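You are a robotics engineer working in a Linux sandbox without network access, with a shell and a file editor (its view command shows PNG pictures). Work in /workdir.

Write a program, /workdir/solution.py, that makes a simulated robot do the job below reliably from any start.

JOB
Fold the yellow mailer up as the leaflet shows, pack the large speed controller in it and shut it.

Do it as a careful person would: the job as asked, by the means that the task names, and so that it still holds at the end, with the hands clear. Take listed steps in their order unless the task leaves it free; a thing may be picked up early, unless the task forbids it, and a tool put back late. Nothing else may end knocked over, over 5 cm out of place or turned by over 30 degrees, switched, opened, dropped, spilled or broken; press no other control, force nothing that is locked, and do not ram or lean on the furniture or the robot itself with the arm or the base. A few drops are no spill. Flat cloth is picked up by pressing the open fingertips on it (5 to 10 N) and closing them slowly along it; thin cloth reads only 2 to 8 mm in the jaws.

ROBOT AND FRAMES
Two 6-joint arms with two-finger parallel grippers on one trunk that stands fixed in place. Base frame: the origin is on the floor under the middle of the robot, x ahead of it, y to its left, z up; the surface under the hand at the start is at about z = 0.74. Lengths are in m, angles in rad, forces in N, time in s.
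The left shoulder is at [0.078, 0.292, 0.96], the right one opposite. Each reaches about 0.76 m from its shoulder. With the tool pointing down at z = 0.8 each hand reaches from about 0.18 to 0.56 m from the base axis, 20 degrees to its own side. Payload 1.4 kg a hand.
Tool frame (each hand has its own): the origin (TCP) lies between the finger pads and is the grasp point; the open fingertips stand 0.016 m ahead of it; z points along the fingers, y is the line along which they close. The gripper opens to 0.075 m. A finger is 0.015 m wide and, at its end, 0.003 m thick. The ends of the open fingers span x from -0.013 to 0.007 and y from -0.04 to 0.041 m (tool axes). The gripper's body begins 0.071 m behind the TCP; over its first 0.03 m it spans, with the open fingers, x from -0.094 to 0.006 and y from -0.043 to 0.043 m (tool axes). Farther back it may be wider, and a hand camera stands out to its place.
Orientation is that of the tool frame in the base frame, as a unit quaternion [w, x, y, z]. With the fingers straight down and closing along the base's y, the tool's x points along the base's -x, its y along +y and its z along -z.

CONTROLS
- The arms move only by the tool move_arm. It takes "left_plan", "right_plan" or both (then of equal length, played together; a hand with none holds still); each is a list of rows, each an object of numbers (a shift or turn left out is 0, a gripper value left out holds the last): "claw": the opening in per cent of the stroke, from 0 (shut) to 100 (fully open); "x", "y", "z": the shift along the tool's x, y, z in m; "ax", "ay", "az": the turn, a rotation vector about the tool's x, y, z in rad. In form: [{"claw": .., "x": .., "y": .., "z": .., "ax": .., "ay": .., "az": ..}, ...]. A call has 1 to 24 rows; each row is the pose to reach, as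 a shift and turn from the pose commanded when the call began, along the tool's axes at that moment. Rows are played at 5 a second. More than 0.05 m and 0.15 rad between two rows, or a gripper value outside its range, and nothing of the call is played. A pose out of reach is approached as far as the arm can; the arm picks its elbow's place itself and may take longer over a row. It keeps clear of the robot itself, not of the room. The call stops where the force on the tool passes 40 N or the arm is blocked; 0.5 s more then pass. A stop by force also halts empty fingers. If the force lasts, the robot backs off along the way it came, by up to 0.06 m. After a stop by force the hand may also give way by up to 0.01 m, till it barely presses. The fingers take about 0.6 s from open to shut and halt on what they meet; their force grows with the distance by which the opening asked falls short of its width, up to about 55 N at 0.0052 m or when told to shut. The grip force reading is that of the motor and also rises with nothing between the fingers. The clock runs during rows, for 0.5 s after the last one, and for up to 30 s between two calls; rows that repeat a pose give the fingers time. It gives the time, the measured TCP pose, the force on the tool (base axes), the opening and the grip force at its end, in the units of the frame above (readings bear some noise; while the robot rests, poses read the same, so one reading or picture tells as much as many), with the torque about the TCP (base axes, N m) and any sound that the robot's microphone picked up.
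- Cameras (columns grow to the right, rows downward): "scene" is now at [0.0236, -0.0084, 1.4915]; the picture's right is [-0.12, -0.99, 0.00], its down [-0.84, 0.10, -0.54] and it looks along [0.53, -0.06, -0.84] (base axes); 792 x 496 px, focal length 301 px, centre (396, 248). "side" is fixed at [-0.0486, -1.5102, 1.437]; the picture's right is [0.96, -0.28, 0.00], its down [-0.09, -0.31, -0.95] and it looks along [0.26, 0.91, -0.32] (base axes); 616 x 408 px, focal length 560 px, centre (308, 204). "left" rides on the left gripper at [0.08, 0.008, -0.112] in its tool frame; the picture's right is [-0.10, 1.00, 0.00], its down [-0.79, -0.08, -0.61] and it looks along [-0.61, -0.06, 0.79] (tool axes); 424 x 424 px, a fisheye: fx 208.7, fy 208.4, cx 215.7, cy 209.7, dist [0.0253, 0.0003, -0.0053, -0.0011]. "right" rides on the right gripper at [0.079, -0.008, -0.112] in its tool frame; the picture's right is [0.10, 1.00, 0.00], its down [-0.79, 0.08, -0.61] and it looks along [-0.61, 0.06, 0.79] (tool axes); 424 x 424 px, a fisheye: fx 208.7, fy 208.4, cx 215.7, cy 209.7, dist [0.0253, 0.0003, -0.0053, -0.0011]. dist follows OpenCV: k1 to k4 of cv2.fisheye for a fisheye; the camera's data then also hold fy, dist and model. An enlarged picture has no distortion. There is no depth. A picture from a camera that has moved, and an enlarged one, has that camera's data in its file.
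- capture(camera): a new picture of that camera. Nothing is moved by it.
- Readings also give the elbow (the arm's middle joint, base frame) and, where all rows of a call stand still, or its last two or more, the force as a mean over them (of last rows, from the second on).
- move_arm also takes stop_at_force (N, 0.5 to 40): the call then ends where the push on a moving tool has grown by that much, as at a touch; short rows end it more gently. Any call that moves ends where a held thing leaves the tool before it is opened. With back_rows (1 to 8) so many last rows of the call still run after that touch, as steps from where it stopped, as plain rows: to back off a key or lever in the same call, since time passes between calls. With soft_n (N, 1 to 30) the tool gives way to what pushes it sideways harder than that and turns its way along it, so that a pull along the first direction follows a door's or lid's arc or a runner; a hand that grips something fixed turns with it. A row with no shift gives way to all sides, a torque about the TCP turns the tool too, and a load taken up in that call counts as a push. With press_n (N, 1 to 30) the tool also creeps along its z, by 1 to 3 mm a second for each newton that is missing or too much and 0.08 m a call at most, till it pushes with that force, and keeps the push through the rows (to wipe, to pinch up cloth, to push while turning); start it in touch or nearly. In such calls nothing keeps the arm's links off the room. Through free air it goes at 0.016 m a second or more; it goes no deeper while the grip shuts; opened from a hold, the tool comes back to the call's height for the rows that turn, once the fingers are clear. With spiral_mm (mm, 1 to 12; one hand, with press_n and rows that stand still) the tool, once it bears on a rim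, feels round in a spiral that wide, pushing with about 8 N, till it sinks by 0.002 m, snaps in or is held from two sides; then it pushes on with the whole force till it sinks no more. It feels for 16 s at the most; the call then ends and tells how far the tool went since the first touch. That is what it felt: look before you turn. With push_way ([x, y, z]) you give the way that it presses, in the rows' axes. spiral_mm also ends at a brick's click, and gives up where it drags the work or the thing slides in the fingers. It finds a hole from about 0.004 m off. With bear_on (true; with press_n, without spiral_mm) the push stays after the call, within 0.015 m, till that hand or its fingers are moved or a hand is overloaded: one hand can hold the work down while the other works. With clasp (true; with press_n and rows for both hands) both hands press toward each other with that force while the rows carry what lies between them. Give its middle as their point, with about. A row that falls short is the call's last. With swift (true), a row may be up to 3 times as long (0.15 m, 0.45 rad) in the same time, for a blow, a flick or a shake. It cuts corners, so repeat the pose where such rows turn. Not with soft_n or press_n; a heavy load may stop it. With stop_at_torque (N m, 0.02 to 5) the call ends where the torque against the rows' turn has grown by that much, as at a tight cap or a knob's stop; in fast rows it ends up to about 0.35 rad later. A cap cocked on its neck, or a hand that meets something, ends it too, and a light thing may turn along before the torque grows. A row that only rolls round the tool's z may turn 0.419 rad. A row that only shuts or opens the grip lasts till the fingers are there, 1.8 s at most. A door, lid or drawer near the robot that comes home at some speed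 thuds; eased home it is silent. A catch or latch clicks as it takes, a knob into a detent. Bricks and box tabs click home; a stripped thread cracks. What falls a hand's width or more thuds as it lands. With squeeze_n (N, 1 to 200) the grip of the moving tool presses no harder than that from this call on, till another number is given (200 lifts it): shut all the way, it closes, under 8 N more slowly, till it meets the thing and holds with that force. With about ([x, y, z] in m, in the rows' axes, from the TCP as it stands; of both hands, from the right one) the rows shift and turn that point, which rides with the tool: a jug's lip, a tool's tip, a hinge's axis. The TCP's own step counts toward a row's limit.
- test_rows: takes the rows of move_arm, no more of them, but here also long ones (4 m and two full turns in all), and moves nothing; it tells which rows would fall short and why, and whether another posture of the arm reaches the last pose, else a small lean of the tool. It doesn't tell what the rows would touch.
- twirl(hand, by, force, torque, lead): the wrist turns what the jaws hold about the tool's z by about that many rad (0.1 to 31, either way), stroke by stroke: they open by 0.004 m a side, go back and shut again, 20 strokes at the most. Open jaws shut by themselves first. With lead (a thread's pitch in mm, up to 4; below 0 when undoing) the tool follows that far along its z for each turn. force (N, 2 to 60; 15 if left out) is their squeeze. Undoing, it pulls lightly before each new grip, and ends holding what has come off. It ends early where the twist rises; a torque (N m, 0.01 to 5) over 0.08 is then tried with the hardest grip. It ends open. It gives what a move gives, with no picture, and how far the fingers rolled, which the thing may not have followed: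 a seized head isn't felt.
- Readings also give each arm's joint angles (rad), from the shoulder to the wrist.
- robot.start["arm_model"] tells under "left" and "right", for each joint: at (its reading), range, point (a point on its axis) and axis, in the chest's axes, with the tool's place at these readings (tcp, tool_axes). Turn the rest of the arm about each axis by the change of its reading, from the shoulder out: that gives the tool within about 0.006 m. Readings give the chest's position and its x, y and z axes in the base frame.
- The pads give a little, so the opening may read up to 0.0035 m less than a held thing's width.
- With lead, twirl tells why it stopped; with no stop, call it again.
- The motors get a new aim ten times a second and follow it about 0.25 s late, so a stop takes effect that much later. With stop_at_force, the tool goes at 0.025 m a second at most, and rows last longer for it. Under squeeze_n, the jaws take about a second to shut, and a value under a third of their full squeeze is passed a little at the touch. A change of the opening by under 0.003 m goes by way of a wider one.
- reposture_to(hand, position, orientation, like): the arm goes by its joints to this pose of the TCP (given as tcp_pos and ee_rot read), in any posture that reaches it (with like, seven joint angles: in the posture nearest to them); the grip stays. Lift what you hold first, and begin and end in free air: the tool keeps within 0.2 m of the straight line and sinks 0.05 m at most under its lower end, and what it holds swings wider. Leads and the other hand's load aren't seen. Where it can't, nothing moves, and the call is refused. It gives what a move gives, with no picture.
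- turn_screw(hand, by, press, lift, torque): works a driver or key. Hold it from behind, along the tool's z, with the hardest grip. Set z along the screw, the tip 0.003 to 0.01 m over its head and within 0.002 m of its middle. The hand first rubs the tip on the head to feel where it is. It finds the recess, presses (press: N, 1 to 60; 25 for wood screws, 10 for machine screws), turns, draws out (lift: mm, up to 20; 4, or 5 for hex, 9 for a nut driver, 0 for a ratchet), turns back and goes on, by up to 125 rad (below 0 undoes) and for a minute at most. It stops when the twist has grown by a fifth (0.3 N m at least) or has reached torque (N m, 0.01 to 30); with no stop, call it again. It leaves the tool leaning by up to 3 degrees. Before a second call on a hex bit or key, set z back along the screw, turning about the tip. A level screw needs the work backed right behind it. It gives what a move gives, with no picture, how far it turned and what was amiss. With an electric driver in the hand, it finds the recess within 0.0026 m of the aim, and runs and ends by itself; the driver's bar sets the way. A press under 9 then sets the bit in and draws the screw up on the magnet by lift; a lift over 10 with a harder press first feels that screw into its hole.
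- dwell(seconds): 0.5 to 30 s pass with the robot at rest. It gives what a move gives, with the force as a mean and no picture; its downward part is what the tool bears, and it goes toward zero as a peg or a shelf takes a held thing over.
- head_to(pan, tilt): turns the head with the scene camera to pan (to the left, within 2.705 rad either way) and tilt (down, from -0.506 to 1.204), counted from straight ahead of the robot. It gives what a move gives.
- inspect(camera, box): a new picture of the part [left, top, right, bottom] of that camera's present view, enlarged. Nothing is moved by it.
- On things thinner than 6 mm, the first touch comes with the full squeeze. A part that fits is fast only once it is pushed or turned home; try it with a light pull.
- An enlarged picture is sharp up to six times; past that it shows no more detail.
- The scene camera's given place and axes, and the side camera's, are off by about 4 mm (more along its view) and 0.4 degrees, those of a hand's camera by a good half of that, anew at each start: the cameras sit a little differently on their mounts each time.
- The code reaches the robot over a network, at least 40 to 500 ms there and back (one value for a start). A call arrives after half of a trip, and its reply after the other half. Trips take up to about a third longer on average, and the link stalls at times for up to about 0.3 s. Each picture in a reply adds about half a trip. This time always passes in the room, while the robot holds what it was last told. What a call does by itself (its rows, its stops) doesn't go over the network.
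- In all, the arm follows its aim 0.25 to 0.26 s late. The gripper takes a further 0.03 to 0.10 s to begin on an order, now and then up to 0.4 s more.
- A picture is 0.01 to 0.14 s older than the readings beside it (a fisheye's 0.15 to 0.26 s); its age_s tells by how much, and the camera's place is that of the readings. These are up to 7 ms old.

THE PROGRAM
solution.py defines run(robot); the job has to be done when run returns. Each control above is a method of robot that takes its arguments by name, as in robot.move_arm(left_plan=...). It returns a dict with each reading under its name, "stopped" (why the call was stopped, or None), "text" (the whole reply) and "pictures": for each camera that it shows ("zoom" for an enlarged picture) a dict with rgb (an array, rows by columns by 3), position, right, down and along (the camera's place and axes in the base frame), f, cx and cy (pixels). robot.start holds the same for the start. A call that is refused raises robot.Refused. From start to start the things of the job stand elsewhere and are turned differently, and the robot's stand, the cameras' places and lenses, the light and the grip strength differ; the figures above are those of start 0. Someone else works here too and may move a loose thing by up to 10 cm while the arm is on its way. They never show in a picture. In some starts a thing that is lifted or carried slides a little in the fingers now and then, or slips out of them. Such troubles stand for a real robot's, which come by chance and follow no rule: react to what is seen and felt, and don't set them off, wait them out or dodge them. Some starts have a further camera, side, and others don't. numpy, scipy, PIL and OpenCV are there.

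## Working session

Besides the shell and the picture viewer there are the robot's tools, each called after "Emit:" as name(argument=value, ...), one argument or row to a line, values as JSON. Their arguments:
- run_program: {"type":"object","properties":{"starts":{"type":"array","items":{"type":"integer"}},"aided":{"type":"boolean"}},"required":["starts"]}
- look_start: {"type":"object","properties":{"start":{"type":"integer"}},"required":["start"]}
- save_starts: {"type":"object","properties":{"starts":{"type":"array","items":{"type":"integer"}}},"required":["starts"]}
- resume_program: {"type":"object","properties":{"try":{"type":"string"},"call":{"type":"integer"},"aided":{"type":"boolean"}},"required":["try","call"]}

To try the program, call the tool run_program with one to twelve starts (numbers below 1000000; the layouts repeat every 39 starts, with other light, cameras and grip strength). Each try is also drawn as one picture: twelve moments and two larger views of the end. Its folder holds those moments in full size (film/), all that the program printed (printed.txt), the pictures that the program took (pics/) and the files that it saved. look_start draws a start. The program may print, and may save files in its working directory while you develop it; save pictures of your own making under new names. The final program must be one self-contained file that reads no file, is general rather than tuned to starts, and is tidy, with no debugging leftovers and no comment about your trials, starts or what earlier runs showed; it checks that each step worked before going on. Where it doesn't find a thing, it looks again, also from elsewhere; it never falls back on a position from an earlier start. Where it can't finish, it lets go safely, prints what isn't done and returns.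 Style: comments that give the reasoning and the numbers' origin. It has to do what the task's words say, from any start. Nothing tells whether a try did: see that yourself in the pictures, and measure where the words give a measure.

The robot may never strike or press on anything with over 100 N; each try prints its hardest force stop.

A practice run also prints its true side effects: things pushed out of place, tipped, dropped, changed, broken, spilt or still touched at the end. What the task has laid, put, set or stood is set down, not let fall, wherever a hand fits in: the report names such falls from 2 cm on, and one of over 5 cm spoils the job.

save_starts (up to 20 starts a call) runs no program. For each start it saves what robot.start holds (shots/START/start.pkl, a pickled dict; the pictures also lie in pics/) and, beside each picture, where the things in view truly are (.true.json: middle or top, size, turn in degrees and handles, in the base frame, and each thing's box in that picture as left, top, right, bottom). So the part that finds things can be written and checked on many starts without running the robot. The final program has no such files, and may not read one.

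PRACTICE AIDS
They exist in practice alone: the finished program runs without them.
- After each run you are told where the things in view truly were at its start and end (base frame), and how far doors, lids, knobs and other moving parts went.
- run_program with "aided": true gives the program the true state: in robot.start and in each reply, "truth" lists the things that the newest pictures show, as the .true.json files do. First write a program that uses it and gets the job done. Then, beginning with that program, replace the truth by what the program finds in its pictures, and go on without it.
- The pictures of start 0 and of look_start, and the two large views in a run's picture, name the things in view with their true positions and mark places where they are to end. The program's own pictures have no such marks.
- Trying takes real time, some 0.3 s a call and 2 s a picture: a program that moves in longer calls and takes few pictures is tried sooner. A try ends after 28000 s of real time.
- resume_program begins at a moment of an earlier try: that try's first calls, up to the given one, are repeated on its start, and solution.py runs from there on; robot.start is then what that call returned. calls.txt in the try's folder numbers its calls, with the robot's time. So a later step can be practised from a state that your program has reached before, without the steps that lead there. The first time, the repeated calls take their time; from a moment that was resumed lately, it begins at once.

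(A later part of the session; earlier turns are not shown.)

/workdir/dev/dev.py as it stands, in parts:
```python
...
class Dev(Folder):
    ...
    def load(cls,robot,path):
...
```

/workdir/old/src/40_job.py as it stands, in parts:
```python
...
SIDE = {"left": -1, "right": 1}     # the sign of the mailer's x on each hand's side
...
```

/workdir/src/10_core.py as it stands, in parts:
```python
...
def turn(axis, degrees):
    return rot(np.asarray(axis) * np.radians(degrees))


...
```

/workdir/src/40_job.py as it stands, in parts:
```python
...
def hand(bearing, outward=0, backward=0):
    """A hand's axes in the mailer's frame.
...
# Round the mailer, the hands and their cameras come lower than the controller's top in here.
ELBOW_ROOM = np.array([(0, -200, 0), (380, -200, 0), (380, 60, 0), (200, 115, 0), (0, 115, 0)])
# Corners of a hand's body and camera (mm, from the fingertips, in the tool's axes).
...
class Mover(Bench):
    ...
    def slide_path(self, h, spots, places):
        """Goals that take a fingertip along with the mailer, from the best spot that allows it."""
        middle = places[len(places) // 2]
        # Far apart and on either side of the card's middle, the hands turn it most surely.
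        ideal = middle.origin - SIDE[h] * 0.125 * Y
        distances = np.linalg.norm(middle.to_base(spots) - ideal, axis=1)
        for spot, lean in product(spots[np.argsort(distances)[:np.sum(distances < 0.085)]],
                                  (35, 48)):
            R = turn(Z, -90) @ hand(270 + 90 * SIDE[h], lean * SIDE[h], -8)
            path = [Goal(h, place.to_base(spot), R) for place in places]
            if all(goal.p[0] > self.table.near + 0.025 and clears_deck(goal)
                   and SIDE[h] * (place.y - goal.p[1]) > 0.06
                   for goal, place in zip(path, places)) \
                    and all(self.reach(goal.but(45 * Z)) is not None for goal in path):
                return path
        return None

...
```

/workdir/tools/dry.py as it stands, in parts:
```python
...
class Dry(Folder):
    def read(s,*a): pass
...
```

```bash
cd /workdir && cat src/20_vision.py src/30_mailer.py src/35_table.py
```

```text
# ---------------------------------------------------------------- pictures

class Picture:
    """A picture with its camera: place p, axes R (columns right, down, along) and lens."""

    def __init__(self, data):
        self.rgb = np.asarray(data["rgb"], np.float32)
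        self.p = np.array(data["position"], float)
        self.R = rot(rotvec(np.column_stack([data["right"], data["down"], data["along"]])))
        self.focal = np.array([data["f"], data.get("fy", data["f"])])
        self.centre = np.array([data["cx"], data["cy"]]) - 0.5     # pixel centres are whole
        self.dist = data["dist"] if data.get("model") == "fisheye" else None
        self.size = np.array(self.rgb.shape[1::-1])

    def project(self, points, nudge=None):
        """Pixels of base-frame points; nudge shifts and turns the camera first."""
        p, R = (self.p, self.R) if nudge is None else (self.p + nudge[:3], rot(nudge[3:]) @ self.R)
        local = (np.asarray(points) - p) @ R
        across, depth = local[..., :2], local[..., 2:]
        if self.dist is None:
            return self.centre + self.focal * across / np.maximum(depth, 1e-3)
        radius = np.linalg.norm(across, axis=-1, keepdims=True) + 1e-12
        angle = np.arctan2(radius, depth)
        bent = angle * np.polyval([*self.dist[::-1], 1], np.minimum(angle, 1.4) ** 2)
        return self.centre + self.focal * across * bent / radius

    def sample(self, pixels):
        """Colours at a grid of pixels; black outside the picture."""
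        return cv2.remap(self.rgb, pixels.astype(np.float32), None, cv2.INTER_LINEAR)

    def nudge(self, nudge):
        self.p, self.R = self.p + nudge[:3], rot(nudge[3:]) @ self.R


def is_yellow(rgb):
    """Card is far poorer in blue than the beige table, under any of the room's lights."""
    r, g, b = np.moveaxis(rgb, -1, 0)
    return (g - b > 0.33 * r) & (g > 0.55 * r) & (g < 1.02 * r) & (r > 35)


class Place:
    """Where a thing lies on the table: base-frame x, y (m) and turn (degrees).

    Points in the thing's own frame are in mm, with z up from the table.
    """

    def __init__(self, x, y, yaw=0):
        self.x, self.y, self.yaw = x, y, wrap(yaw)
        self.origin, self.R = np.array([x, y, TABLE]), turn(Z, yaw)

    def to_base(self, points):
        return np.asarray(points) * MM @ self.R.T + self.origin

    def to_own(self, points):
        return (np.asarray(points) - self.origin) @ self.R / MM

    def near(self, other, mm, degrees):
        return (np.linalg.norm(self.origin - other.origin) < mm * MM
                and abs(wrap(self.yaw - other.yaw)) <= degrees)


MIDDLE = Place(0.4, 0)      # of the part of the table that the hands reach


def top_view(picture, around, reach, cell):
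    """The table from above, reach mm each way; rows run along the base's x, columns its y."""
    steps = np.arange(-(reach // cell), reach // cell + 1) * cell * MM
    grid = around.origin + steps[:, None, None] * X + steps[:, None] * Y
    return picture.sample(picture.project(grid)), grid


def cast(eye, points):
    """Where the rays from eye through these points meet the table."""
    return eye + (points - eye) * (TABLE - eye[2]) / (points - eye)[:, 2:]


def silhouette(eye, parts, around, reach, cell):
    """What convex parts (base-frame corners) hide of the table from eye, as in top_view."""
    half = int(reach // cell)
    mask = np.zeros((2 * half + 1,) * 2, np.uint8)
    for corners in parts:
        cells = (cast(eye, corners) - around.origin)[:, 1::-1] / (cell * MM) + half
        cv2.fillConvexPoly(mask, cv2.convexHull(np.int32(cells * 16)), 1, shift=4)
    return mask


def grow(mask, cells):
    return cv2.dilate(np.uint8(mask), cv2.getStructuringElement(cv2.MORPH_ELLIPSE,
                                                                (2 * int(cells) + 1,) * 2))


def match_silhouette(picture, coloured, parts, around, yaws, reach, cell):
    """Slide and turn a thing over the table till it best covers the pixels of its colour.

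    Gives the share of its silhouette that matches, and its place.
    """
    turned = {yaw: [Place(around.x, around.y, yaw).to_base(part) for part in parts] for yaw in yaws}
    corners = np.vstack([np.vstack(parts) for parts in turned.values()])
    size = np.abs(cast(picture.p, corners) - around.origin).max() / MM + 5 * cell
    view, grid = top_view(picture, around, reach + size, cell)
    wanted, half = np.float32(coloured(view)), int(size // cell)
    matches = []
    for yaw in yaws:
        shape = silhouette(picture.p, turned[yaw], around, size, cell)
        # The colour counts for a match inside the silhouette, and against it just outside.
        pattern = 2 * np.float32(shape) - grow(shape, 4)
        _, score, _, (col, row) = cv2.minMaxLoc(cv2.matchTemplate(wanted, pattern, cv2.TM_CCORR))
        matches.append((score / shape.sum(), Place(*grid[row + half, col + half, :2], yaw)))
    return max(matches, key=lambda match: match[0])


# ---------------------------------------------------------------- the flat blank

# The mailer's frame: origin on the table under the middle of its floor, x toward its right
# wall, y toward the lid, z up; in mm.  Half of the outline, measured on an enlarged picture.
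CARD = 3.0
HALF_OUTLINE = [
    (0, -93.7), (5.3, -95), (9.3, -99), (10.7, -104.4), (80, -104.4), (80, -102.8),
    (102.5, -100.8), (126.9, -86.9), (126.9, -58.7), (123.2, -55), (80, -55), (80, -51.5),
    (83.3, -51.5), (89, -52.9), (136.3, -52.9), (136.3, -48.6), (143.1, -48.6), (193.7, -45.7),
    (193.7, -10.5), (196.2, -8.5), (196.2, 8.5), (193.7, 10.5), (193.7, 45.7), (143.1, 48.6),
    (136.3, 48.6), (136.3, 52.9), (89, 52.9), (83.3, 51.5), (80, 51.5), (80, 55), (123.2, 55),
    (126.9, 58.7), (126.9, 86.9), (102.5, 100.8), (80, 102.8), (80, 104.4), (72.4, 104.4),
    (72.4, 108), (80, 109), (87, 112.3), (94, 117.6), (101.5, 125.8), (109.3, 136.9),
    (115.8, 149.3), (115.8, 182.5), (72.4, 198), (72.4, 204.3), (67.3, 204.3), (67.3, 229.5),
    (65.5, 238), (60.7, 245.3), (53.8, 249.9), (45.2, 251.5)]
OUTLINE = np.array(HALF_OUTLINE + [(-x, y) for x, y in HALF_OUTLINE[:0:-1]], np.float32)


def outline_samples():
    """Points on the flat blank's upper edge that border on open table, and their normals."""
    points, normals = [], []
    for a, b in zip(OUTLINE, np.roll(OUTLINE, -1, axis=0)):
        length, along = np.linalg.norm(b - a), unit(b - a)
        out = np.array([along[1], -along[0]])
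        for s in np.linspace(2.5, length - 2.5, int(length / 3)) if length > 6 else ():
            p = a + s * along
            on_tab = abs(p[0]) > 190 and abs(p[1]) < 13
            if not on_tab and all(cv2.pointPolygonTest(OUTLINE, tuple(p + out * d), False) < 0
                                  for d in (1, 3, 6, 9)):
                points.append([*p, CARD])
                normals.append([*out, 0])
    return np.array(points), np.array(normals)


RIM_POINTS, RIM_NORMALS = outline_samples()


def find_rim(picture, place, reach):
    """Look across the expected outline, reach pixels each way, for yellow giving way to table.

    Gives which samples were found, their pixels and the directions looked along.
    """
    pixels = picture.project(place.to_base(RIM_POINTS))
    along = picture.project(place.to_base(RIM_POINTS + 0.1 * np.cross(Z, RIM_NORMALS))) - pixels
    out = unit(np.column_stack([-along[:, 1], along[:, 0]]))
    steps = np.arange(-reach - 4, reach + 4.1, 0.5)
    r, g, b = np.moveaxis(picture.sample(pixels[:, None] + steps[:, None] * out[:, None]), -1, 0)
    beige = (r[:, -1] > 60) & (g[:, -1] - b[:, -1] < 0.3 * r[:, -1])
    if beige.sum() < 10:
        return np.zeros(len(pixels), bool), pixels, out
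    # This mix of green and blue is nil on the table and on anything dark.
    yellow = g - np.median(g[beige, -1] / (b[beige, -1] + 1)) * b
    share = yellow / (r + 8)
    drop = -gaussian_filter1d(yellow, 2, axis=1, order=1)
    fits = ((np.roll(share, 7, 1) > 0.22) & (np.roll(share, -7, 1) < 0.15)
            & (np.roll(r, -7, 1) > 0.5 * np.roll(r, 7, 1)))
    at = 8 + (drop * fits)[:, 8:-8].argmax(axis=1)
    rows = np.arange(len(at))
    before, peak, after = (drop[rows, at + i] for i in (-1, 0, 1))
    found = fits[rows, at] & (peak > 1.5) & (peak >= before) & (peak >= after)
    fine = np.clip(0.5 * (before - after) / (before - 2 * peak + after - 1e-9), -1, 1)
    return found, pixels + (steps[at] + 0.5 * fine)[:, None] * out, out


def fit_camera(picture, place, reaches):
    """Correct a hand camera's pose from the flat blank; gives how many samples agree."""
    points = place.to_base(RIM_POINTS)
    for reach in reaches:
        found, pixels, out = find_rim(picture, place, reach)

        def misses(nudge):
            off = np.sum((picture.project(points, nudge) - pixels) * out, axis=1)[found]
            return np.r_[off, nudge * reach * [5, 5, 5, 1, 1, 1]]
        fit = least_squares(misses, np.zeros(6), loss="cauchy", f_scale=reach / 8)
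        picture.nudge(fit.x)
    return int(np.sum(np.abs(fit.fun[:-6]) < 0.7))


def fit_blank(picture, place, reaches, free_camera=False):
    """Refine the flat blank's place in a scene picture; gives it and the share that agrees.

    With free_camera, the blank's known size and shape also correct the camera's pose, within
    its stated error of 4 mm and 0.4 degrees.
    """
    doubt = np.repeat([5 * MM, 0.007], 3) * free_camera
    given = picture.p, picture.R
    x = np.r_[place.x, place.y, place.yaw, np.zeros(6)]
    for reach in reaches:
        found, pixels, out = find_rim(picture, place, reach)
        picture.p, picture.R = given

        def misses(x):
            seen = picture.project(Place(*x[:3]).to_base(RIM_POINTS), x[3:] * doubt)
            return np.r_[np.sum((seen - pixels) * out, axis=1)[found], np.tile(x[3:] * 0.1, 25)]
        fit = least_squares(misses, x, loss="cauchy", f_scale=max(reach / 8, 0.5), x_scale="jac")
        x, place = fit.x, Place(*fit.x[:3])
        picture.nudge(x[3:] * doubt)
    return place, np.sum(np.abs(fit.fun[:-150]) < 1) / len(found)


# ---------------------------------------------------------------- the folding mailer

def panel_table():
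    """Each panel's parent, its direction and hinge distance from the middle, and its shape."""
    def both_x(half):
        return half + [(-x, y) for x, y in half[::-1]]

    def both_y(half):
        return half + [(x, -y) for x, y in half[::-1]]
    panels = {
        # The floor's own "fold" is its tipping backward under the weight of the lid.
        "floor": (None, -Y, -51.5, both_x([(83.3, -51.5), (83.3, 51.5)])),
        "front": ("floor", -Y, 51.5, both_x([(5.3, -95), (10.7, -104.4), (80, -104.4),
                                             (80, -51.5)])),
        "back": ("floor", Y, 51.5, both_x([(80, 51.5), (80, 104.4)])),
        "lid": ("back", Y, 104.4, both_x([(72.2, 104.4), (72.2, 204)])),
        "flap": ("lid", Y, 204, both_x([(67.3, 204), *HALF_OUTLINE[-5:]]))}
    ear = [(80, 55), (123.2, 55), (126.9, 58.7), (126.9, 86.9), (102.5, 100.8), (80, 102.8)]
    for side, s in (("left", -1), ("right", 1)):
        for name, parent, hinge, shape in (
                ("front ear", "front", 80, [(x, -y) for x, y in ear[::-1]]),
                ("back ear", "back", 80, ear),
                ("outer", "floor", 83.3, both_y([(83.3, -51.5), (89, -52.9), (136.3, -52.9)])),
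                ("top", side + " outer", 136.3, both_y([(136.3, -48.6), (143.1, -48.6)])),
                ("inner", side + " top", 143.1, both_y([(143.1, -48.6), (193.7, -45.7)])),
                ("wing", "lid", 72.2, HALF_OUTLINE[-15:-6])):
            panels[f"{side} {name}"] = parent, s * X, hinge, [(s * x, y) for x, y in shape[::s]]
    return panels


PANELS = panel_table()


def panel_frames(angles):
    """For each panel the (R, t) that takes its flat points to where the folds put them."""
    frames = {}
    for name, (parent, out, hinge, _) in PANELS.items():
        R, t = frames.get(parent, (np.eye(3), np.zeros(3)))
        fold, pivot = turn(np.cross(out, Z), angles.get(name, 0)), out * hinge + Z * CARD / 2
        frames[name] = R @ fold, t + R @ (pivot - fold @ pivot)
    return frames


def panel_corners(folds):
    """The corners of each panel in the mailer's frame."""
    return [np.array([(x, y, CARD / 2) for x, y in PANELS[name][3]]) @ R.T + t
            for name, (R, t) in panel_frames(folds).items()]


def panel_map():
    """Which panel lies at each mm of the flat blank (offset by 300), or -1."""
    labels = np.full((601, 601), -1, np.int16)
    for index, (*_, shape) in enumerate(PANELS.values()):
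        cv2.fillPoly(labels, [np.int32((np.array(shape)[:, ::-1] + 300) * 16)], index, shift=4)
    return labels


def edge_samples():
    """Flat points every 4 mm round all panels: their panel, place, normal, and if cut."""
    samples = []
    for index, (*_, shape) in enumerate(PANELS.values()):
        corners = np.array([(x, y, CARD / 2) for x, y in shape])
        for a, b in zip(corners, np.roll(corners, -1, axis=0)):
            count, out = round(np.linalg.norm(b - a) / 4), np.cross(unit(b - a), Z)
            for p in a + np.outer(np.arange(count) + 0.5, b - a) / count:
                cut = cv2.pointPolygonTest(OUTLINE, tuple((p + 1.5 * out)[:2]), False) < 0
                samples.append((index, p, out, cut))
    return [np.array(column) for column in zip(*samples)]


PANEL_MAP = panel_map()
EDGE_PANEL, EDGE_POINTS, EDGE_NORMALS, EDGE_CUT = edge_samples()


class MailerView:
    """The mailer at a supposed place and with supposed folds, held against a picture."""

    def __init__(self, picture, place, folds):
        self.picture, self.place, self.folds = picture, place, folds
        self.eye = place.to_own(picture.p)
        self.R, self.t = (np.array(part) for part in zip(*panel_frames(folds).values()))
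        R = self.R[EDGE_PANEL]
        middle = np.einsum("nij,nj->ni", R, EDGE_POINTS) + self.t[EDGE_PANEL]
        self.out = np.einsum("nij,nj->ni", R, EDGE_NORMALS)
        self.along = np.cross(R[:, :, 2], self.out)
        self.sight = unit(self.eye - middle)
        self.facing = np.sum(R[:, :, 2] * self.sight, axis=1)
        self.points = middle + R[:, :, 2] * CARD / 2 * np.tanh(20 * self.facing)[:, None]
        self.pixels = self.project(self.points)
        self.scale = picture.focal[0] / np.linalg.norm(self.eye)    # pixels per mm

    def project(self, points):
        return self.picture.project(self.place.to_base(points))

    def card_before(self, points):
        """How far in front of each point its ray first meets card (-inf where it meets none)."""
        flat = np.einsum("pji,npj->npi", self.R, points[:, None] - self.t)
        rays = np.einsum("pji,nj->npi", self.R, self.sight)
        ahead = (CARD / 2 - flat[..., 2]) / rays[..., 2]
        met = np.int32(np.clip(flat + rays * ahead[..., None] + 300.5, 0, 600))
        on_panel = PANEL_MAP[met[..., 0], met[..., 1]] == np.arange(len(PANELS))
        return np.where(on_panel, ahead, -np.inf).max(axis=1)

    def edges(self, reach):
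        """Look across each edge that should show, reach mm each way, for where yellow ends.

        An edge shows against the background, or against other card if its dark cut side faces
        the camera.  Gives those samples, their weights, how clearly each was found (0 to 1),
        the pixels found and the directions looked along.
        """
        across = unit(np.cross(self.along, self.sight)) * np.sign(self.facing)[:, None]
        free = np.isinf(self.card_before(self.points + 4 * across))
        dark = EDGE_CUT & (np.sum(self.out * self.sight, axis=1) > 0.35)
        seen = np.flatnonzero((free | dark) & (np.abs(self.facing) > 0.08)
                              & (self.card_before(self.points - 1.5 * across) < 1))
        weights = np.linalg.norm(np.cross(self.along, self.sight)[seen], axis=1)
        pixels = self.pixels[seen]
        out = unit(self.project((self.points + across)[seen]) - pixels)
        steps = np.arange(-reach - 3, reach + 3.1, 0.25)
        grid = pixels[:, None] + self.scale * steps[:, None] * out[:, None]
        aside = self.scale * (out[:, ::-1] * [1, -1])[:, None]
        rgb = np.mean([self.picture.sample(grid + mm * aside) for mm in (-2, 0, 2)], axis=0)
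        # Green less 1.25 times blue is about nil on the table and on anything dark.
        yellow = gaussian_filter1d(np.maximum(rgb[..., 1] - 1.25 * rgb[..., 2], 0), 2, axis=1)
        inside, outside = np.roll(yellow, 6, 1), np.roll(yellow, -6, 1)
        drop = np.roll(yellow, 1, 1) - np.roll(yellow, -1, 1)
        steepest = (drop >= np.roll(drop, 1, 1)) & (drop > np.roll(drop, -1, 1))
        clear = np.clip(2.5 * (inside - outside) / (inside + 8) - 0.4, 0, 1)
        clear *= steepest * np.roll(is_yellow(rgb), 7, 1) * (np.abs(steps) <= reach)
        best = (clear * (1 - 0.5 * np.abs(steps) / reach)).argmax(axis=1)
        rows = np.arange(len(seen))
        return seen, weights, clear[rows, best], grid[rows, best], out

    def score(self, reach):
        """Edges that are found count for this view, and missing ones against it."""
        _, weights, clear, _, _ = self.edges(reach)
        return weights @ (clear - 0.4)

    def share_found(self):
        _, weights, clear, _, _ = self.edges(1.5)
        return np.average(clear > 0.3, weights=weights)

    def refined(self, doubts, reaches):
        """The view that fits the edges best, with each fold free by about doubts[name] degrees."""
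        def view(x):
            changed = {name: self.folds[name] + by for name, by in zip(doubts, x[3:])}
            place = Place(*(self.place.origin[:2] + x[:2] * MM), self.place.yaw + x[2])
            return MailerView(self.picture, place, {**self.folds, **changed})
        x = np.zeros(3 + len(doubts))
        prior = np.diag(3.0 / np.r_[30, 30, 10, list(doubts.values())]) ** 2
        for reach in reaches:
            now = view(x)
            seen, weights, clear, pixels, out = now.edges(reach)
            miss = np.sum((pixels - now.pixels[seen]) * out, axis=1) / now.scale
            J = np.array([np.sum((view(x + step).pixels - now.pixels)[seen] * out, axis=1)
                          for step in 0.1 * np.eye(len(x))]).T * 10 / now.scale
            step = np.zeros(len(x))
            for spread in reach * np.array([1, 0.5, 0.3, 0.2, 0.2]):    # drops stray edges
                W = weights * clear / (1 + ((miss - J @ step) / spread) ** 2) ** 2
                step = np.linalg.solve(J.T * W @ J + prior, J.T * W @ miss - prior @ x)
            x += step
        return view(x)

    def best_of(self, choices):
        """The best view among these choices of changed folds."""
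        views = [MailerView(self.picture, self.place, {**self.folds, **c}) for c in choices]
        return max([self] + views, key=lambda view: view.score(2.5) + 3 * (view is self))


def fit_mailer(picture, place, folds, doubts, choices):
    """Find the mailer near where it was, folded about as expected or as one of the choices."""
    _, found = match_silhouette(picture, is_yellow, panel_corners(folds), place,
                                place.yaw + np.arange(-24, 25, 3), 80, 3)
    views = [MailerView(picture, start, folds).refined(doubts, (12, 8, 5, 3))
             for start in (place, found)]
    view = max(views, key=lambda view: view.score(1.5))
    for group in choices:
        view = view.best_of(group)
    return view.refined(doubts, (5, 3, 2))


# ---------------------------------------------------------------- the controller and the table

# Corners of the controller's black base, red heat sink and fan (half length, half width, top).
CONTROLLER = np.array([(sx * x, sy * y, z) for sx in (-1, 1) for sy in (-1, 1) for x, y, z in
                       ((29, 23, 0), (29, 23, 19), (25, 21, 29), (16, 16, 37))], float)


def is_red(rgb):
    return rgb[..., 0] > 1.8 * rgb[..., 1] + 12


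def is_black_or_red(rgb):
    """Both are far poorer in green than the table, the mat and the card."""
    return rgb[..., 1] < 0.45 * np.percentile(rgb[..., 1], 75)


def spot_controller(picture):
    """The middle of the patch most like the controller: small, dark, and partly red."""
    view, grid = top_view(picture, MIDDLE, 450, 3)
    dark, red = np.float32(is_black_or_red(view)), np.float32(is_red(view))
    core, wide = cv2.blur(dark, (15, 15)), cv2.blur(dark, (41, 41))
    score = core - wide + np.interp(cv2.blur(red, (15, 15)), (0, 0.1, 0.5, 0.7), (-1, 0, 0, -1))
    behind = grid[np.unravel_index(score.argmax(), score.shape)]
    # Its middle is 19 mm above the table, so nearer to the camera than the patch it hides.
    return Place(*(behind + (picture.p - behind) * 19 * MM / (picture.p[2] - TABLE))[:2])


def fit_controller(picture, around, reach):
    """The controller's place within reach mm of around, or None if it isn't there."""
    share, place = match_silhouette(picture, is_black_or_red, [CONTROLLER], around,
                                    range(0, 180, 3), reach, 1)
    hidden = silhouette(picture.p, [place.to_base(CONTROLLER)], place, 80, 1) > 0
    red = is_red(top_view(picture, place, 80, 1)[0])[hidden].mean()
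    return place if share > 0.75 and 0.03 < red < 0.6 else None


class Table:
    """Where there is room on the table, from one picture with the hands out of the way."""

    REACH, CELL = 480, 4

    def __init__(self, picture, blank, controller):
        view, self.grid = top_view(picture, MIDDLE, self.REACH, self.CELL)
        xs, self.ys = self.grid[:, 0, 0], self.grid[0, :, 1]
        parts = [blank.to_base(corners) for corners in panel_corners({})]
        ours = grow(self.mask(parts + [controller.to_base(CONTROLLER)], picture.p), 3) > 0
        beige = np.median(view[(grow(ours, 5) > 0) & ~ours], axis=0)
        r, g, b = np.moveaxis(view / beige, -1, 0)
        mat = cv2.medianBlur(np.uint8((g > 1.3 * r) & (g > 0.3)), 5) > 0
        # The bare table is smooth; print, edges and other things show sharp contrast.
        sharp = cv2.morphologyEx(g, cv2.MORPH_GRADIENT, np.ones((3, 3))) > 0.3 * g
        odd = (g < 0.3) | (np.abs(b - g) > 0.25 * g) | (r > 1.25 * g)
        self.taken = np.where(mat, False, sharp | odd) & ~ours
        ahead = (np.abs(self.ys - 0.08) < 0.24) & ~ours & ~mat
        off_table = (self.taken & ahead).sum(axis=1) > 0.5 * ahead.sum(axis=1)
        # The table's near edge, the mat's left edge, and along y the nearest thing behind.
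        self.near = xs[(xs < 0.36) & off_table].max(initial=0.19)
        self.right = self.ys[(mat.sum(axis=0) > 15) & (self.ys < 0)].max(initial=-0.45)
        behind = self.taken & (xs > 0.5)[:, None]
        self.far = np.where(behind.any(axis=0), xs[behind.argmax(axis=0)], xs[-1])

    def mask(self, parts, eye=MIDDLE.origin + 100 * Z):
        return silhouette(eye, parts, MIDDLE, self.REACH, self.CELL)

    def room_behind(self, points):
        """How far (m) these points could go away from the robot."""
        return np.min(np.interp(points[:, 1], self.ys, self.far) - points[:, 0])

    def route(self, start, end):
        """Places that lead the flat blank from start to end, clear of the mat and the leaflet."""
        angle, way = wrap(end.yaw - start.yaw), end.origin - start.origin
        count = 1 + int(max(abs(angle) / 10, np.linalg.norm(way) / 0.03))
        places = [start]
        for part in np.arange(1, count) / count:
            x, y, _ = start.origin + part * way
            yaw = start.yaw + part * angle
            y += max(0, self.right + 0.015 - Place(x, y, yaw).to_base(RIM_POINTS)[:, 1].min())
            x += np.clip(self.room_behind(Place(x, y, yaw).to_base(RIM_POINTS)) - 0.025, -0.05, 0)
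            places.append(Place(x, y, yaw))
        return places + [end]
```

```bash
cd /workdir && cat dev/dev.py b.sh l.sh tools/dry.py tools/show.py
```

```text
# ================= development only
import pickle, json, os, time, traceback
np.set_printoptions(precision=1, suppress=True, linewidth=200)
_LOG=None;SEEN_A={};SEEN_P={};CKS={}
import lzma
def log(*a):
    global _LOG
    if _LOG is None: _LOG=open('log.txt','a')
    print(*[round(float(x),3) if isinstance(x,(float,np.floating)) else x for x in a],file=_LOG,flush=True)
SHORT={'front wall':'F','back wall':'B','lid':'lid','tuck flap':'flap'}
for s_ in('left','right'):
    for a_,b_ in {'outer wall':'O','wall top':'T','inner wall':'I','front ear':'fe','back ear':'be','lid wing':'w'}.items(): SHORT[s_+' '+a_]=s_[0]+b_
class Spy:
    def __init__(s,robot,n=0):
        s.r=robot;s.start=robot.start;s.Refused=robot.Refused;s.n=n;s.truth=robot.start.get('truth');s.clock=0;s.last=None
    def __getattr__(s,name):
        f=getattr(s.r,name)
        def g(**k):
            r=f(**k);s.n+=1
            if r.get('truth'): s.truth=r['truth']
            s.clock=r.get('clock',s.clock)
            if name in('move_arm','dwell'):
                s.last=r
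                ex=[l for l in r['text'].split('\n') if not l.startswith(('clock','left_','right_','chest','head','left joints','right joints'))]
                if ex: log('  !!',s.n,[e[:330 if 'reach' in e else 45 if 'held thing' in e else 110] for e in ex if not e.startswith('stops so far')])
            return r
        return g
class Dev(Folder):
    rec=None;options={}
    def __init__(s,robot):
        super().__init__(Spy(robot));s.rec=[]
    def save(s,name=None):
        d={k:v for k,v in vars(s).items() if k not in('robot','rec','table')}
        def plain(o):
            if type(o).__module__==Folder.__module__: return ('__obj__',type(o).__name__,plain(vars(o)))
            if isinstance(o,dict): return {k:plain(v) for k,v in o.items() if k!='rgb'}
            if isinstance(o,list): return [plain(v) for v in o]
            return o
        if s.table and 'table' not in CKS: CKS['table']=plain(s.table)
        CKS[s.robot.n]=pickle.dumps(plain(d))
        if name: log('CHECKPOINT',name,'call',s.robot.n,'t',s.robot.clock)
    @classmethod
    def load(cls,robot,path):
        if isinstance(path,str): n,d=pickle.load(open('/workdir/runs/'+path,'rb'))
        else:
            import glob;n=path[1];C=pickle.loads(lzma.decompress(open(glob.glob('/workdir/runs/%03d_*/cks.pkl'%path[0])[0],'rb').read()));d=pickle.loads(C[n]);d['table']=C.get('table')
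        def back(o):
            if isinstance(o,tuple) and len(o)==3 and isinstance(o[0],str) and o[0]=='__obj__':
                x=object.__new__(globals()[o[1]]);vars(x).update(back(o[2]));return x
            if isinstance(o,dict): return {k:back(v) for k,v in o.items()}
            if isinstance(o,list): return [back(v) for v in o]
            return o
        s=object.__new__(cls);vars(s).update(back(d));s.robot=Spy(robot,n);s.rec=[];s.heard=[];s.carrying=False
        for a in s.arms.values():
            if not hasattr(a,'stopped'): a.stopped=False
        return s
    def true(s):
        T={t['name']:t for t in s.robot.truth or []}
        A={SHORT[n[14:]]:t['now'] for n,t in T.items() if 'now' in t and n[14:] in SHORT}
        return T,A
    def close_up(s,*a):
        s.robot.pic=super().close_up(*a);return s.robot.pic
    def hand_picture(s,h):
        p=super().hand_picture(h)
        if s.arms[h].gap>50: s.keep('hand',p,place=vars(s.controller))
        return p
    def keep(s,kind,pic,**k):
        pickle.dump(dict(pic={**vars(pic),'rgb':pic.rgb.astype('u1')},truth=s.true(),**k),open('%s_%04d.pkl'%(kind,s.robot.n),'wb'))
    def find_blank(s):
        super().find_blank();m=s.true()[0].get('yellow mailer')
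        if m: s.offset=s.place.origin[:2]-m['centre'][:2]
        log(s.robot.n,'blank %.3f %.3f %.1f'%(s.place.x,s.place.y,s.place.yaw),s.offset*1000 if m else '');s.save()
    def find_controller(s):
        try: super().find_controller()
        finally: s.keep('ctl',s.robot.pic,place=vars(s.controller) if s.controller else None)
        c=s.true()[0].get('large speed controller');p=s.controller
        log(s.robot.n,'ctl %.3f %.3f %.0f'%(p.x,p.y,p.yaw),(c['centre'],c['yaw'],c['tilt']) if c else '');s.save()
    def survey(s):
        super().survey();s.keep('table',s.scene,place=vars(s.place),ctl=vars(s.controller));log('table %.2f %.2f'%(s.table.near,s.table.right),['%.3f %.3f'%(p.x,p.y) for p in s.stations()])
    def see(s,*ch):
        before=dict(place=vars(s.place),folds=dict(s.folds),choices=ch);err=None
        try: super().see(*ch)
        except Failed as e: err=e
        s.keep('see',s.robot.pic,offset=getattr(s,'offset',0),**before);T,A=s.true();m=T.get('yellow mailer');o=''
        if m:
            tp=Place(*(m['centre'][:2]+s.offset),m['yaw']);o='ERR%s %.1f t%s '%(tp.to_own(s.place.origin)[:2],wrap(s.place.yaw-tp.yaw),m['tilt'])+' '.join('%s:%.0f/%.0f'%(k,s.folds[LONG[k]],v) for k,v in A.items() if abs(s.folds[LONG[k]]-v)>3.5)
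            if TRUST:
                if err or not s.place.near(tp,2,1): s.place=tp;s.folds=before['folds']
                s.folds.update({LONG[k]:v for k,v in A.items()});err=None
        log(s.robot.n,'see t%.0f %.3f %.3f %.1f'%(s.robot.clock,s.place.x,s.place.y,s.place.yaw),' '.join('%s=%.0f'%(k,s.folds[n]) for k,n in LONG.items() if abs(s.folds[n]-SEEN_F.get(n,0))>2.5),o);SEEN_F.update({n:v for n,v in s.folds.items() if abs(v-SEEN_F.get(n,0))>2.5});s.save()
        if err: raise err
    def ensure(s,what,done,step,look,*a):
        def logged():
            log(s.robot.n,'>>',what);s.save()
            try: step()
            except Exception as e: log('  TROUBLE',[f.name for f in traceback.extract_tb(e.__traceback__)[1:-1]],repr(e)[:200]);raise
        super().ensure(what,done,logged,look,*a)
    def calibrate(s,h):
        super().calibrate(h);log(s.robot.n,'cal',h,len(s.arms[h].sightings))
    def tell(s,label='',only=None):
        s.save();T,A=s.true();m=T.get('yellow mailer');o=''
        if m and s.place: o='m%s %.0f t%s'%(np.round(s.place.to_own(m['centre'])).astype(int).tolist(),m['yaw']-s.place.yaw,m['tilt'])
        tips=' '.join('%s%s'%(h[0].upper(),np.round(s.place.to_own(a.pose()[0]),1).tolist())+'f%s'%np.round(a.force@s.place.R).astype(int).tolist()+('w%.0f g%.0f'%(a.width,s.robot.last[h+'_grasp_force'] if s.robot.last else 0) if a.width>2 else '') for h,a in s.arms.items() if a.pose()[0][2]<0.96 and np.linalg.norm(a.pose()[0]-SEEN_P.get(h,0))>.0015 or a.pose()[0][2]<0.85 and a.width>2);SEEN_P.update({h:a.pose()[0] for h,a in s.arms.items()})
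        detail(s.robot.n,label,tips.replace(', ',','),o.replace(', ',','),' '.join(f'{k}={v:.1f}' if abs(v)<5 else f'{k}={v:.0f}' for k,v in sorted(A.items()) if abs(v-SEEN_A.get(k,0))>.8));SEEN_A.update({k:v for k,v in A.items() if abs(v-SEEN_A.get(k,0))>.8})
    def snap(s,label='',cams=('side','scene'),at=(0,20,40),rad=0.15):
        p=s.place.to_base(at);ims=[]
        for c in cams:
            if c in HANDS: im=s.robot.capture(camera=c)['pictures'][c]['rgb']
            else:
                if c=='side' and not hasattr(s,'sidecam'): s.sidecam=Picture(s.robot.capture(camera='side')['pictures']['side'])
                cam=s.scene if c=='scene' else s.sidecam
                u,v=cam.project(p);r=rad*cam.focal[0]/((p-cam.p)@cam.R[:,2]);W,H=cam.size
                im=s.robot.inspect(camera=c,box=[int(max(0,u-r)),int(max(0,v-r*.66)),int(min(W,u+r)),int(min(H,v+r*.66))])['pictures']['zoom']['rgb']
            ims.append(cv2.resize(np.asarray(im),None,fx=400/im.shape[0],fy=400/im.shape[0],interpolation=cv2.INTER_AREA))
        im=np.ascontiguousarray((255*(np.hstack(ims)[...,::-1]/255.)**.75).astype('u1'));cv2.putText(im,f'{s.robot.n} {label}',(5,25),0,.9,(255,255,0),2)
        cv2.imwrite(f'snap_{s.robot.n:04d}.jpg',im);s.tell('snap '+str(label))
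    def follow(s,tracks,*a,**k):
        super().follow(tracks,*a,**k)
        fr=[f for f in traceback.extract_stack()[:-1] if f.name not in('move','swing','follow','work','settle')][-1]
        s.tell('%s:%d'%(fr.name,fr.lineno)+''.join(' lag%s'%np.round((s.arms[h].pose()[0]-s.arms[h].goal.p)@s.place.R*1000).astype(int) for h in tracks)) if s.place else 0
def detail(*a): print(*a,file=open('detail.txt','a'))
LONG={'F':'front','B':'back','lid':'lid','flap':'flap',**{h[0]+b:h+' '+a for h in HANDS for a,b in{'outer':'O','top':'T','inner':'I','front ear':'fe','back ear':'be','wing':'w'}.items()}};SEEN_F={};TRUST=True
def run(robot):
    j=Dev.load(robot,RESUME) if RESUME else Dev(robot)
    try: experiment(j);log('DONE')
    except Exception as e: log('EXC',[(f.name,f.lineno) for f in traceback.extract_tb(e.__traceback__)[1:]],repr(e)[:200])
    open('cks.pkl','wb').write(lzma.compress(pickle.dumps(CKS),preset=1))
RESUME=None;ANG={};SKIP=[]
#!/bin/bash
# build a development solution.py; the experiment comes on stdin
cd /workdir; cat src/*.py dev/dev.py - > solution.py; python3 -m py_compile solution.py
#!/bin/bash
cd /workdir; cat $(ls -d runs/*$1/ | tail -1)log.txt | cut -c1-360
# offline kinematic dry run of the whole job: dry.py starts...
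import sys,pickle,glob,json,traceback
from multiprocessing import Pool
src=''.join(open(f).read() for f in sorted(glob.glob('/workdir/src/*.py')));exec(src);exec(open('/workdir/tools/geom.py').read())
class FakeRobot:
    Refused=KeyError
    def __init__(s,st): s.start=st
    def __getattr__(s,n): return lambda **k: {'text':''}
class Dry(Folder):
    def read(s,*a): pass
    def find_blank(s): pass
    def find_controller(s): pass
    def hand_picture(s,h): return None
    def see(s,*a): pass
    def calibrate(s,h):
        super().calibrate(h);s.arms[h].sightings=[0]*s.n;s.out.append('cal%d'%s.n) if s.n<8 else 0;s.n=0
    def set_controller_down(s,g):
        super().set_controller_down(g);b=np.degrees(np.arctan2(g.R[1,0],g.R[0,0]));s.controller=Place(*(g.p-turn(Z,b)@X*.009)[:2],b)
        if not s.controller.near(s.place,50,180): s.out.append('ctl(%.2f,%.2f)'%(s.controller.x,s.controller.y))
    def slide(s,*a): super().slide(*a);s.out.append('s')
    def back_off(s): raise
    def grip(s,h,gap,**o):
        super().grip(h,gap,**o)
        if o: s.arms[h].width=46
    def play(s,plans,**o):
        for i in range(len(next(iter(plans.values())))):
            for h in plans: s.arms[h].command,s.arms[h].gap=plans[h][i];s.arms[h].width=46 if s.carrying and h=='right' else s.arms[h].gap
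            if i%3==0:
                P={h:cloud(*a.chain(a.command)[:2],a.width)[::3] for h,a in s.arms.items()};Lk={h:links(a,a.command) for h,a in s.arms.items()}
                s.note('keep',min(cKDTree(Lk['left']).query(Lk['right'])[0].min()-105,*[cKDTree(Lk[h]).query(P[OTHER[h]])[0].min()-55 for h in HANDS]),5)
                s.note('deck',min(deck(P[h]).min() for h in HANDS)-10,3)
    def note(s,kind,v,lim):
        if v<lim: k=kind+':'+s.where;s.bad[k]=min(s.bad.get(k,999),v)
    def follow(s,tracks,*a,**k):
        fr=[f for f in traceback.extract_stack() if f.filename=='<string>' and f.name not in('move','swing','follow','press','lift','settle','work')][-1];s.where='%s%d'%(fr.name,fr.lineno)
        super().follow(tracks,False);n=len(next(iter(tracks.values())))
        for i in list(range(0,n,3))+[n-1]:
            for h in tracks: s.arms[h].reading=tracks[h][i][0];s.arms[h].width=46 if s.carrying and h=='right' else tracks[h][i][1].gap
            P={h:cloud(*a.true_pose(a.reading)[:2],a.width) for h,a in s.arms.items()}
            s.note('hands',cKDTree(P['left']).query(P['right'][::2],distance_upper_bound=30)[0].min(),8)
            for h in tracks:
                a=s.arms[h];s.note('lim',100*np.abs(a.limits-a.reading[:,None]).min(),4)
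                s.note('table',P[h][gripper(a.width)[0][:,2]<-30,2].min()-740,8)
                s.env.append((fr.name,h,(P[h][::9]-s.place.origin*1000).astype('i2')))
def one(n):
    global fit_camera,fit_controller
    st=pickle.load(open(f'/workdir/shots/{n}/start.pkl','rb'));d=json.load(open(f'/workdir/shots/{n}/pics/000_scene.true.json'));d=d if isinstance(d,list) else d['things'];T={t['name']:t for t in d}
    j=Dry(FakeRobot(st));j.bad={};j.out=[];j.env=[];j.n=0;j.scene=Picture(st['pictures']['scene'])
    f=glob.glob(f'/workdir/tables/{n}.pkl')
    if f: vars(j.scene).update(pickle.load(open(f[0],'rb'))['pic']);j.scene.rgb=np.float32(j.scene.rgb)
    j.place,j.controller=[Place(*T[k]['centre'][:2],T[k]['yaw']) for k in('yellow mailer','large speed controller')]
    def fit_camera(*a): j.n+=1;return 0
    fit_controller=lambda *a:j.controller
    if not f:
        old=j.survey
        def sv(): old();j.table.far[:]=j.table.near+.42;j.table.taken[:]=(j.table.grid[...,1]<j.table.right-.08)|(j.table.grid[...,0]<j.table.near)
        j.survey=sv
    try: j.do_job()
    except Failed as e: j.out.append('FAIL %s %s'%(e,['%s%d'%(f.name,f.lineno) for f in traceback.extract_tb(e.__traceback__) if f.filename=='<string>'][-4:-1]))
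    return n,j.out,j.bad,j.env,['%.2f,%.2f'%(p.x,p.y) for p in j.stations()[:2]]
if __name__=='__main__':
    R=Pool().map(one,[int(a) for a in sys.argv[1:]] or range(39));B={}
    for n,out,bad,env,st in R:
        print(n,*st,*out,end='; ')
        for k,v in bad.items(): B.setdefault(k,[]).append((round(v),n))
    print()
    for k,v in B.items(): print(k,len(v),sorted(v)[:3])
    pickle.dump([r[3] for r in R[:4]],open('/tmp/env.pkl','wb'))
import sys,glob,cv2,numpy as np,os
# usage: show.py [run-suffix] [first] [last] ; montage of snap_*.jpg
a=sys.argv[1:]
d=sorted(glob.glob('/workdir/runs/*'+(a[0] if a and a[0]!='.' else '')+'/'))[-1]
fs=sorted(glob.glob(d+'snap_*.jpg'))
if len(a)>1: fs=[f for f in fs if int(a[1])<=int(f[-8:-4])<=int(a[2])]
H=int(os.environ.get('H',270));W=int(os.environ.get('W',1260))
ims=[cv2.imread(f) for f in fs] or [np.zeros((400,10,3),'u1')];ims=[cv2.resize(i,None,fx=H/i.shape[0],fy=H/i.shape[0],interpolation=cv2.INTER_AREA)[:H,:W] for i in ims]
rows=[[]]
for i in ims:
    if sum(k.shape[1] for k in rows[-1])+i.shape[1]>W: rows.append([])
    rows[-1].append(i)
rows=[np.hstack(r) for r in rows];w=max(r.shape[1] for r in rows)
cv2.imwrite('/workdir/view/a.png',np.vstack([np.pad(r,((0,0),(0,w-r.shape[1]),(0,0))) for r in rows]));print(d,len(fs))
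```

```bash
cd /workdir && python3 - <<'E'
import re
f='src/40_job.py';s=open(f).read()
old='''        for spot, lean in product(spots[np.argsort(distances)[:np.sum(distances < 0.085)]],
                                  (35, 48)):
            R = turn(Z, -90) @ hand(270 + 90 * SIDE[h], lean * SIDE[h], -8)
'''
new='''        for spot, roll, lean in product(spots[np.argsort(distances)[:np.sum(distances < 0.085)]],
                                        (90, 60), (35, 48)):
            R = turn(Z, -90) @ hand(270 + roll * SIDE[h], lean * SIDE[h], -8)
'''
assert old in s;s=s.replace(old,new)
old='''ELBOW_ROOM = np.array([(0, -200, 0), (380, -200, 0), (380, 60, 0), (200, 115, 0), (0, 115, 0)])'''
new='''ELBOW_ROOM = np.array([(0, -200, 0), (380, -200, 0), (380, 60, 0), (290, 165, 0), (0, 165, 0)])'''
assert old in s;s=s.replace(old,new)
open(f,'w').write(s)
E
python3 tools/dry.py 6 10 12 17 23 27 28 0
```

```text
6 0.32,0.07 0.32,0.07 ctl(0.52,-0.30) ctl(0.62,-0.26) s cal7 s; 10 0.32,0.07 0.32,0.07 ctl(0.47,-0.10) ctl(0.60,-0.17) ctl(0.60,-0.17) ctl(0.60,-0.17) ctl(0.60,-0.17) FAIL could not set the speed controller aside: it did not stay so ['ensure1046', 'stroke1225', 'clear_controller1191']; 12 0.33,0.07 0.33,0.07 ctl(0.60,-0.17) ctl(0.60,-0.17) ctl(0.60,-0.17) ctl(0.60,-0.17) ctl(0.60,-0.17) FAIL could not set the speed controller aside: it did not stay so ['ensure1046', 'stroke1225', 'clear_controller1191']; 17 0.32,0.07 0.32,0.07 FAIL the right hand cannot reach [0.339, -0.156, 0.81] ['set_aside1188', 'set_controller_down1160', 'move269']; 23 0.33,0.08 0.33,0.08 ctl(0.60,-0.17) ctl(0.60,-0.17) ctl(0.60,-0.17) ctl(0.60,-0.17) ctl(0.60,-0.17) FAIL could not set the speed controller aside: it did not stay so ['ensure1046', 'stroke1225', 'clear_controller1191']; 27 0.37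,0.09 0.37,0.09 ctl(0.63,-0.10) s cal6 s; 28 0.33,0.07 0.33,0.07 ctl(0.62,-0.26) s cal7 s; 0 0.33,0.07 0.33,0.07 ctl(0.62,-0.26) s cal7 s; 
hands:poke_ear1447 4 [(6, 0), (6, 6), (6, 27)]
lim:park994 3 [(0, 10), (0, 23), (3, 27)]
table:pick_controller1144 1 [(5, 27)]
table:set_controller_down1154 1 [(5, 27)]
table:set_controller_down1158 1 [(5, 27)]
lim:pry1310 1 [(2, 27)]
```

```bash
cd /workdir && python3 tools/dry.py 28 0 >/dev/null; python3 - <<'E'
import pickle,numpy as np
env=pickle.load(open('/tmp/env.pkl','rb'))[0]
names=[e[0] for e in env];i0=names.index('poke_ear')-40
G={}
for n,h,P in env[i0:]:
    if h=='right' and n not in('pick_controller','set_controller_down'):
        for p in P[P[:,2]<90]:
            k=(int(p[0]//30),int(p[1]//30));
            if p[2]<G.get(k,(999,))[0]: G[k]=(p[2],n)
print('     ',' '.join('%5d'%(y*30) for y in range(-2,-14,-1)))
for x in range(7,-9,-1):
    print('%5d'%(x*30),' '.join('%3d%-2s'%(G[x,y][0],G[x,y][1][:2]) if (x,y) in G else '     ' for y in range(-2,-14,-1)))
E
sed -n 1,40p tools/geom.py
```

```text
        -60   -90  -120  -150  -180  -210  -240  -270  -300  -330  -360  -390
  210                                                              49st      
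  180              74sq  65sq  66sq  72sq  83sq        27st        30st  82st
  150        86sq  52sq  50sq  58sq  56sq  61sq  28st  44st  30st  61st  78st
  120        55sq  51sq  55sq  57sq  62sq  66sq  41st  39st  46st  79st      
   90        39sq  43sq  45sq  54sq  63sq  28st  39po  31st  71po  89st      
   60  35sq  33sq  12po  13po  21po  28st  51st  23po  23po  46po  85st      
   30  14po  35sq   5sl  17sl  27po  32po  31st  34po  40po  55po  87st      
    0   5st  16po   5sl  17sl  27po  27po  27ra  31ra  44po  52po            
  -30   5st   7la   5sl  11la  20re   8ra   8ra  30ra  41po  41po            
  -60  36la  33la  15po  12po  32po  36ra  33ra  31ra  33po  58po            
  -90  69tu  29sq  13po  14po  23po  34ra  56ra  31po  33po  40po            
 -120  77tu        44po  33po  33po  52po  71po  32po  32po  37po            
 -150        86st  80po  74po  50po  50po  84ra  61ra  59ra                  
 -180                                86st        88ra  85ra                  
 -210                                                                        
 -240                                                                        
from scipy.spatial import cKDTree
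def _box(x,y,z,st=6):
    P=np.array(np.meshgrid(*[np.linspace(a,b,max(2,int((b-a)/st)+1)) for a,b in(x,y,z)])).reshape(3,-1).T
    return P[np.any((P==[x[0],y[0],z[0]])|(P==[x[1],y[1],z[1]]),1)]
_G={}
def gripper(w):
    w=int(round(w))
    if w not in _G:
        f=[]
        for u in list(np.arange(0,30,2.))+list(np.arange(30,78,4.)):
            h=np.interp(u,[0,3,27,63,75],[1.5,3,7.7,23,23]);x0=np.interp(u,[0,75],[-5,-94]) if 0 else np.interp(u,[0,20,35,50,62,75],[-5,-24,-39,-58,-78,-94])
            for s in(-1,1):
                for x in np.linspace(x0,6,max(3,int((6-x0)/4))):
                    for y in(0,h): f.append((x,s*(w/2+y),-u))
        r=40+23*w/75
        a=np.radians(np.arange(0,360,15))
        parts=dict(finger=np.array(f),rack=_box((-94,6),(-r,r),(-103,-78)),motor=np.array([(-44+28*np.cos(t),28*np.sin(t),-z) for t in a for z in range(103,150,7)]),
          cam=np.vstack([_box((68,100),(-20,20),(-152,-120)),[(x,0,-125-(x+16)*.1) for x in range(-16,70,5)]]))
        _G[w]=np.vstack(list(parts.values())),np.concatenate([[k]*len(v) for k,v in parts.items()])
    return _G[w]
def links(arm,q):
    at=arm.chain(q)[3]*1000;t=np.linspace(0,1,10,endpoint=False)[:,None]
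    return np.vstack([at[i]+t*(at[i+1]-at[i]) for i in range(2,5)]+[at[5:]])
def cloud(p,R,w): return gripper(w)[0]@R.T+p*1000
def deck(P): return np.linalg.norm(np.maximum(0,np.c_[P[:,0]-150,P[:,2]-893,810-P[:,2]]),axis=1)
_DT={}
def _dt(name):
    if name not in _DT:
        im=np.ones((900,900),'u1');cv2.fillPoly(im,[np.round((np.array(PANELS[name][3])+450)*16).astype('i4')],0,shift=4)
        _DT[name]=cv2.distanceTransform(im,cv2.DIST_L2,5)
    return _DT[name]
def panel_dist(P,angles,skip=()):
    out={}
    for n,(R,t) in panel_frames(angles).items():
        if n in skip: continue
        L=(P-t)@R;ij=np.clip(np.round(L[:,:2]+450).astype(int),0,899)
        out[n]=np.hypot(_dt(n)[ij[:,1],ij[:,0]],np.maximum(0,np.abs(L[:,2]-1.5)-1.5))
    return out
def box_clear(p,R,w,angles,skip=(),beyond=12):
    """tip p (mm) and axes R in the mailer's frame -> (distance, panel, distance along tool)"""
```

```bash
cd /workdir && sed -i 's/s.env.append((fr.name,h,/s.env.append((s.where,h,/' tools/dry.py && python3 tools/dry.py 28 >/dev/null; cat > tools/env.py <<'E'
import pickle,numpy as np,glob
src=''.join(open(f).read() for f in sorted(glob.glob('/workdir/src/*.py'))).split('\n')
env=pickle.load(open('/tmp/env.pkl','rb'))[0];D={}
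for n,h,P in env:
    if h=='right':
        Q=P[(P[:,2]<62)&((P[:,1]<-235)|(P[:,0]>110))]
        if len(Q): D.setdefault(n,[]).append(Q)
import re
for n,v in D.items():
    Q=np.vstack(v);print(n,Q.min(0),Q.max(0),src[int(re.search(r'\d+$',n)[0])-1].strip()[:70])
E
python3 tools/env.py
```

```text
pick_controller1142 [ 103 -373   49] [ 224 -242   61] self.move(60, goal.but(40 * Z), free=True)
pick_controller1144 [  73 -396    9] [ 230 -236   61] self.move(35, goal)
pick_controller1149 [  77 -368   15] [ 228 -249   61] self.move(40, goal.but(18 * Z, gap=0))
set_aside1187 [  88 -428   27] [ 213 -263   61] self.move(80, goal.but(18 * Z, gap=0))
set_controller_down1153 [ 168 -428   19] [ 217 -358   60] self.move(40, goal.but(10 * Z, gap=0))
set_controller_down1154 [ 167 -443    9] [ 217 -358   61] self.move(15, [goal.but(gap=0), goal.but(gap=0, push=-4 * Z)])
set_controller_down1158 [ 167 -421    9] [ 213 -381   60] self.move(15, goal.but(gap=0))
set_controller_down1160 [ 165 -437   21] [ 215 -350   61] self.move(60, goal.but(55 * Z - 20 * goal.R[:, 2], gap=gap))
slide1104 [ -43 -280   50] [  28 -241   61] self.press(7, *(path[0] for path in paths))
slide1106 [-125 -342   50] [  63 -241   61] self.move(40, *([goal.but(push=4 * way - 7 * Z) for goal, way in zip(*
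slide1108 [-125 -342   50] [  63 -241   61] self.lift(*HANDS)
pry1302 [  -2 -236   58] [  -2 -236   58] self.press(22, goal(-3, STROKE, STROKE, 0), above=30 + rise, within=1.
fold1403 [ -20 -342   39] [  19 -301   60] self.press(22, self.at("right", (174, 0, 6.5), hand(360, 38), 67))
fold1416 [ -20 -342   39] [  20 -301   59] self.lift("right")
poke_ear1444 [ -73 -324   51] [  72 -286   61] self.swing(self.beside(goal(0), (35, 0, 30)).but(R=goal(-30).R))
poke_ear1445 [-100 -322   23] [ 105 -242   61] self.move(80, [self.beside(goal(-30), x * X) for x in (35, 3)], free=T
poke_ear1447 [ -92 -293   26] [  99 -237   61] self.move(45, [goal(angle) for angle in np.linspace(-15, top, 11)])
poke_ear1449 [ -26 -321   41] [  26 -238   61] self.move(70, [self.beside(goal(angle), 0 * X) for angle in np.linspac
ready998 [ -26 -321   44] [  18 -285   57] self.swing(*(self.at(h, (230, -30, 120), hand(360, 25, -10)) for h in 
square_walls1472 [ 111 -167   44] [177 -73  61] self.move(80, goal(66, 75, 34), free=True)
square_walls1473 [ 111 -148   50] [172 -73  61] self.move(30, goal(66, 55, 34, -1))
square_walls1474 [ 111 -221   44] [177 -73  61] self.move(100, [goal(66, 75, 34), goal(150, 75, 45), goal(150, -85, 40
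raise_side1484 [ -20 -244   55] [  -4 -239   61] self.swing(goal((207, -27, 40)))
raise_side1485 [-142 -294   23] [  46 -237   61] self.move(60, goal((207, -27, 8)), free=True)
raise_side1487 [-143 -289   30] [  46 -236   61] self.move(30, [goal((196, -27, 8)), goal((180, -27, 11))])
raise_side1488 [ -38 -263   46] [   0 -236   61] self.move(60, [goal(polar(hinge, X, 95, angle, 3), 2 * inward(X, angle
step1582 [ 126 -280   60] [ 126 -280   60] self.swing(self.beside(sweep(-30), 35 * X))
step1583 [ 125 -265   60] [ 126 -249   60] self.move(80, self.beside(sweep(-30), 4 * X), free=True)
step1585 [  88 -253   60] [ 117 -250   60] self.work(40, [sweep(angle) for angle in range(-15, 136, 15)], 0.5)
pick_controller1143 [ 204 -373   49] [ 224 -289   61] self.settle("right")
step1608 [  13 -356   27] [ 210 -231   61] self.move(90, [self.at("right", p, R) for p in way + [(0, -4, 72)]])
```

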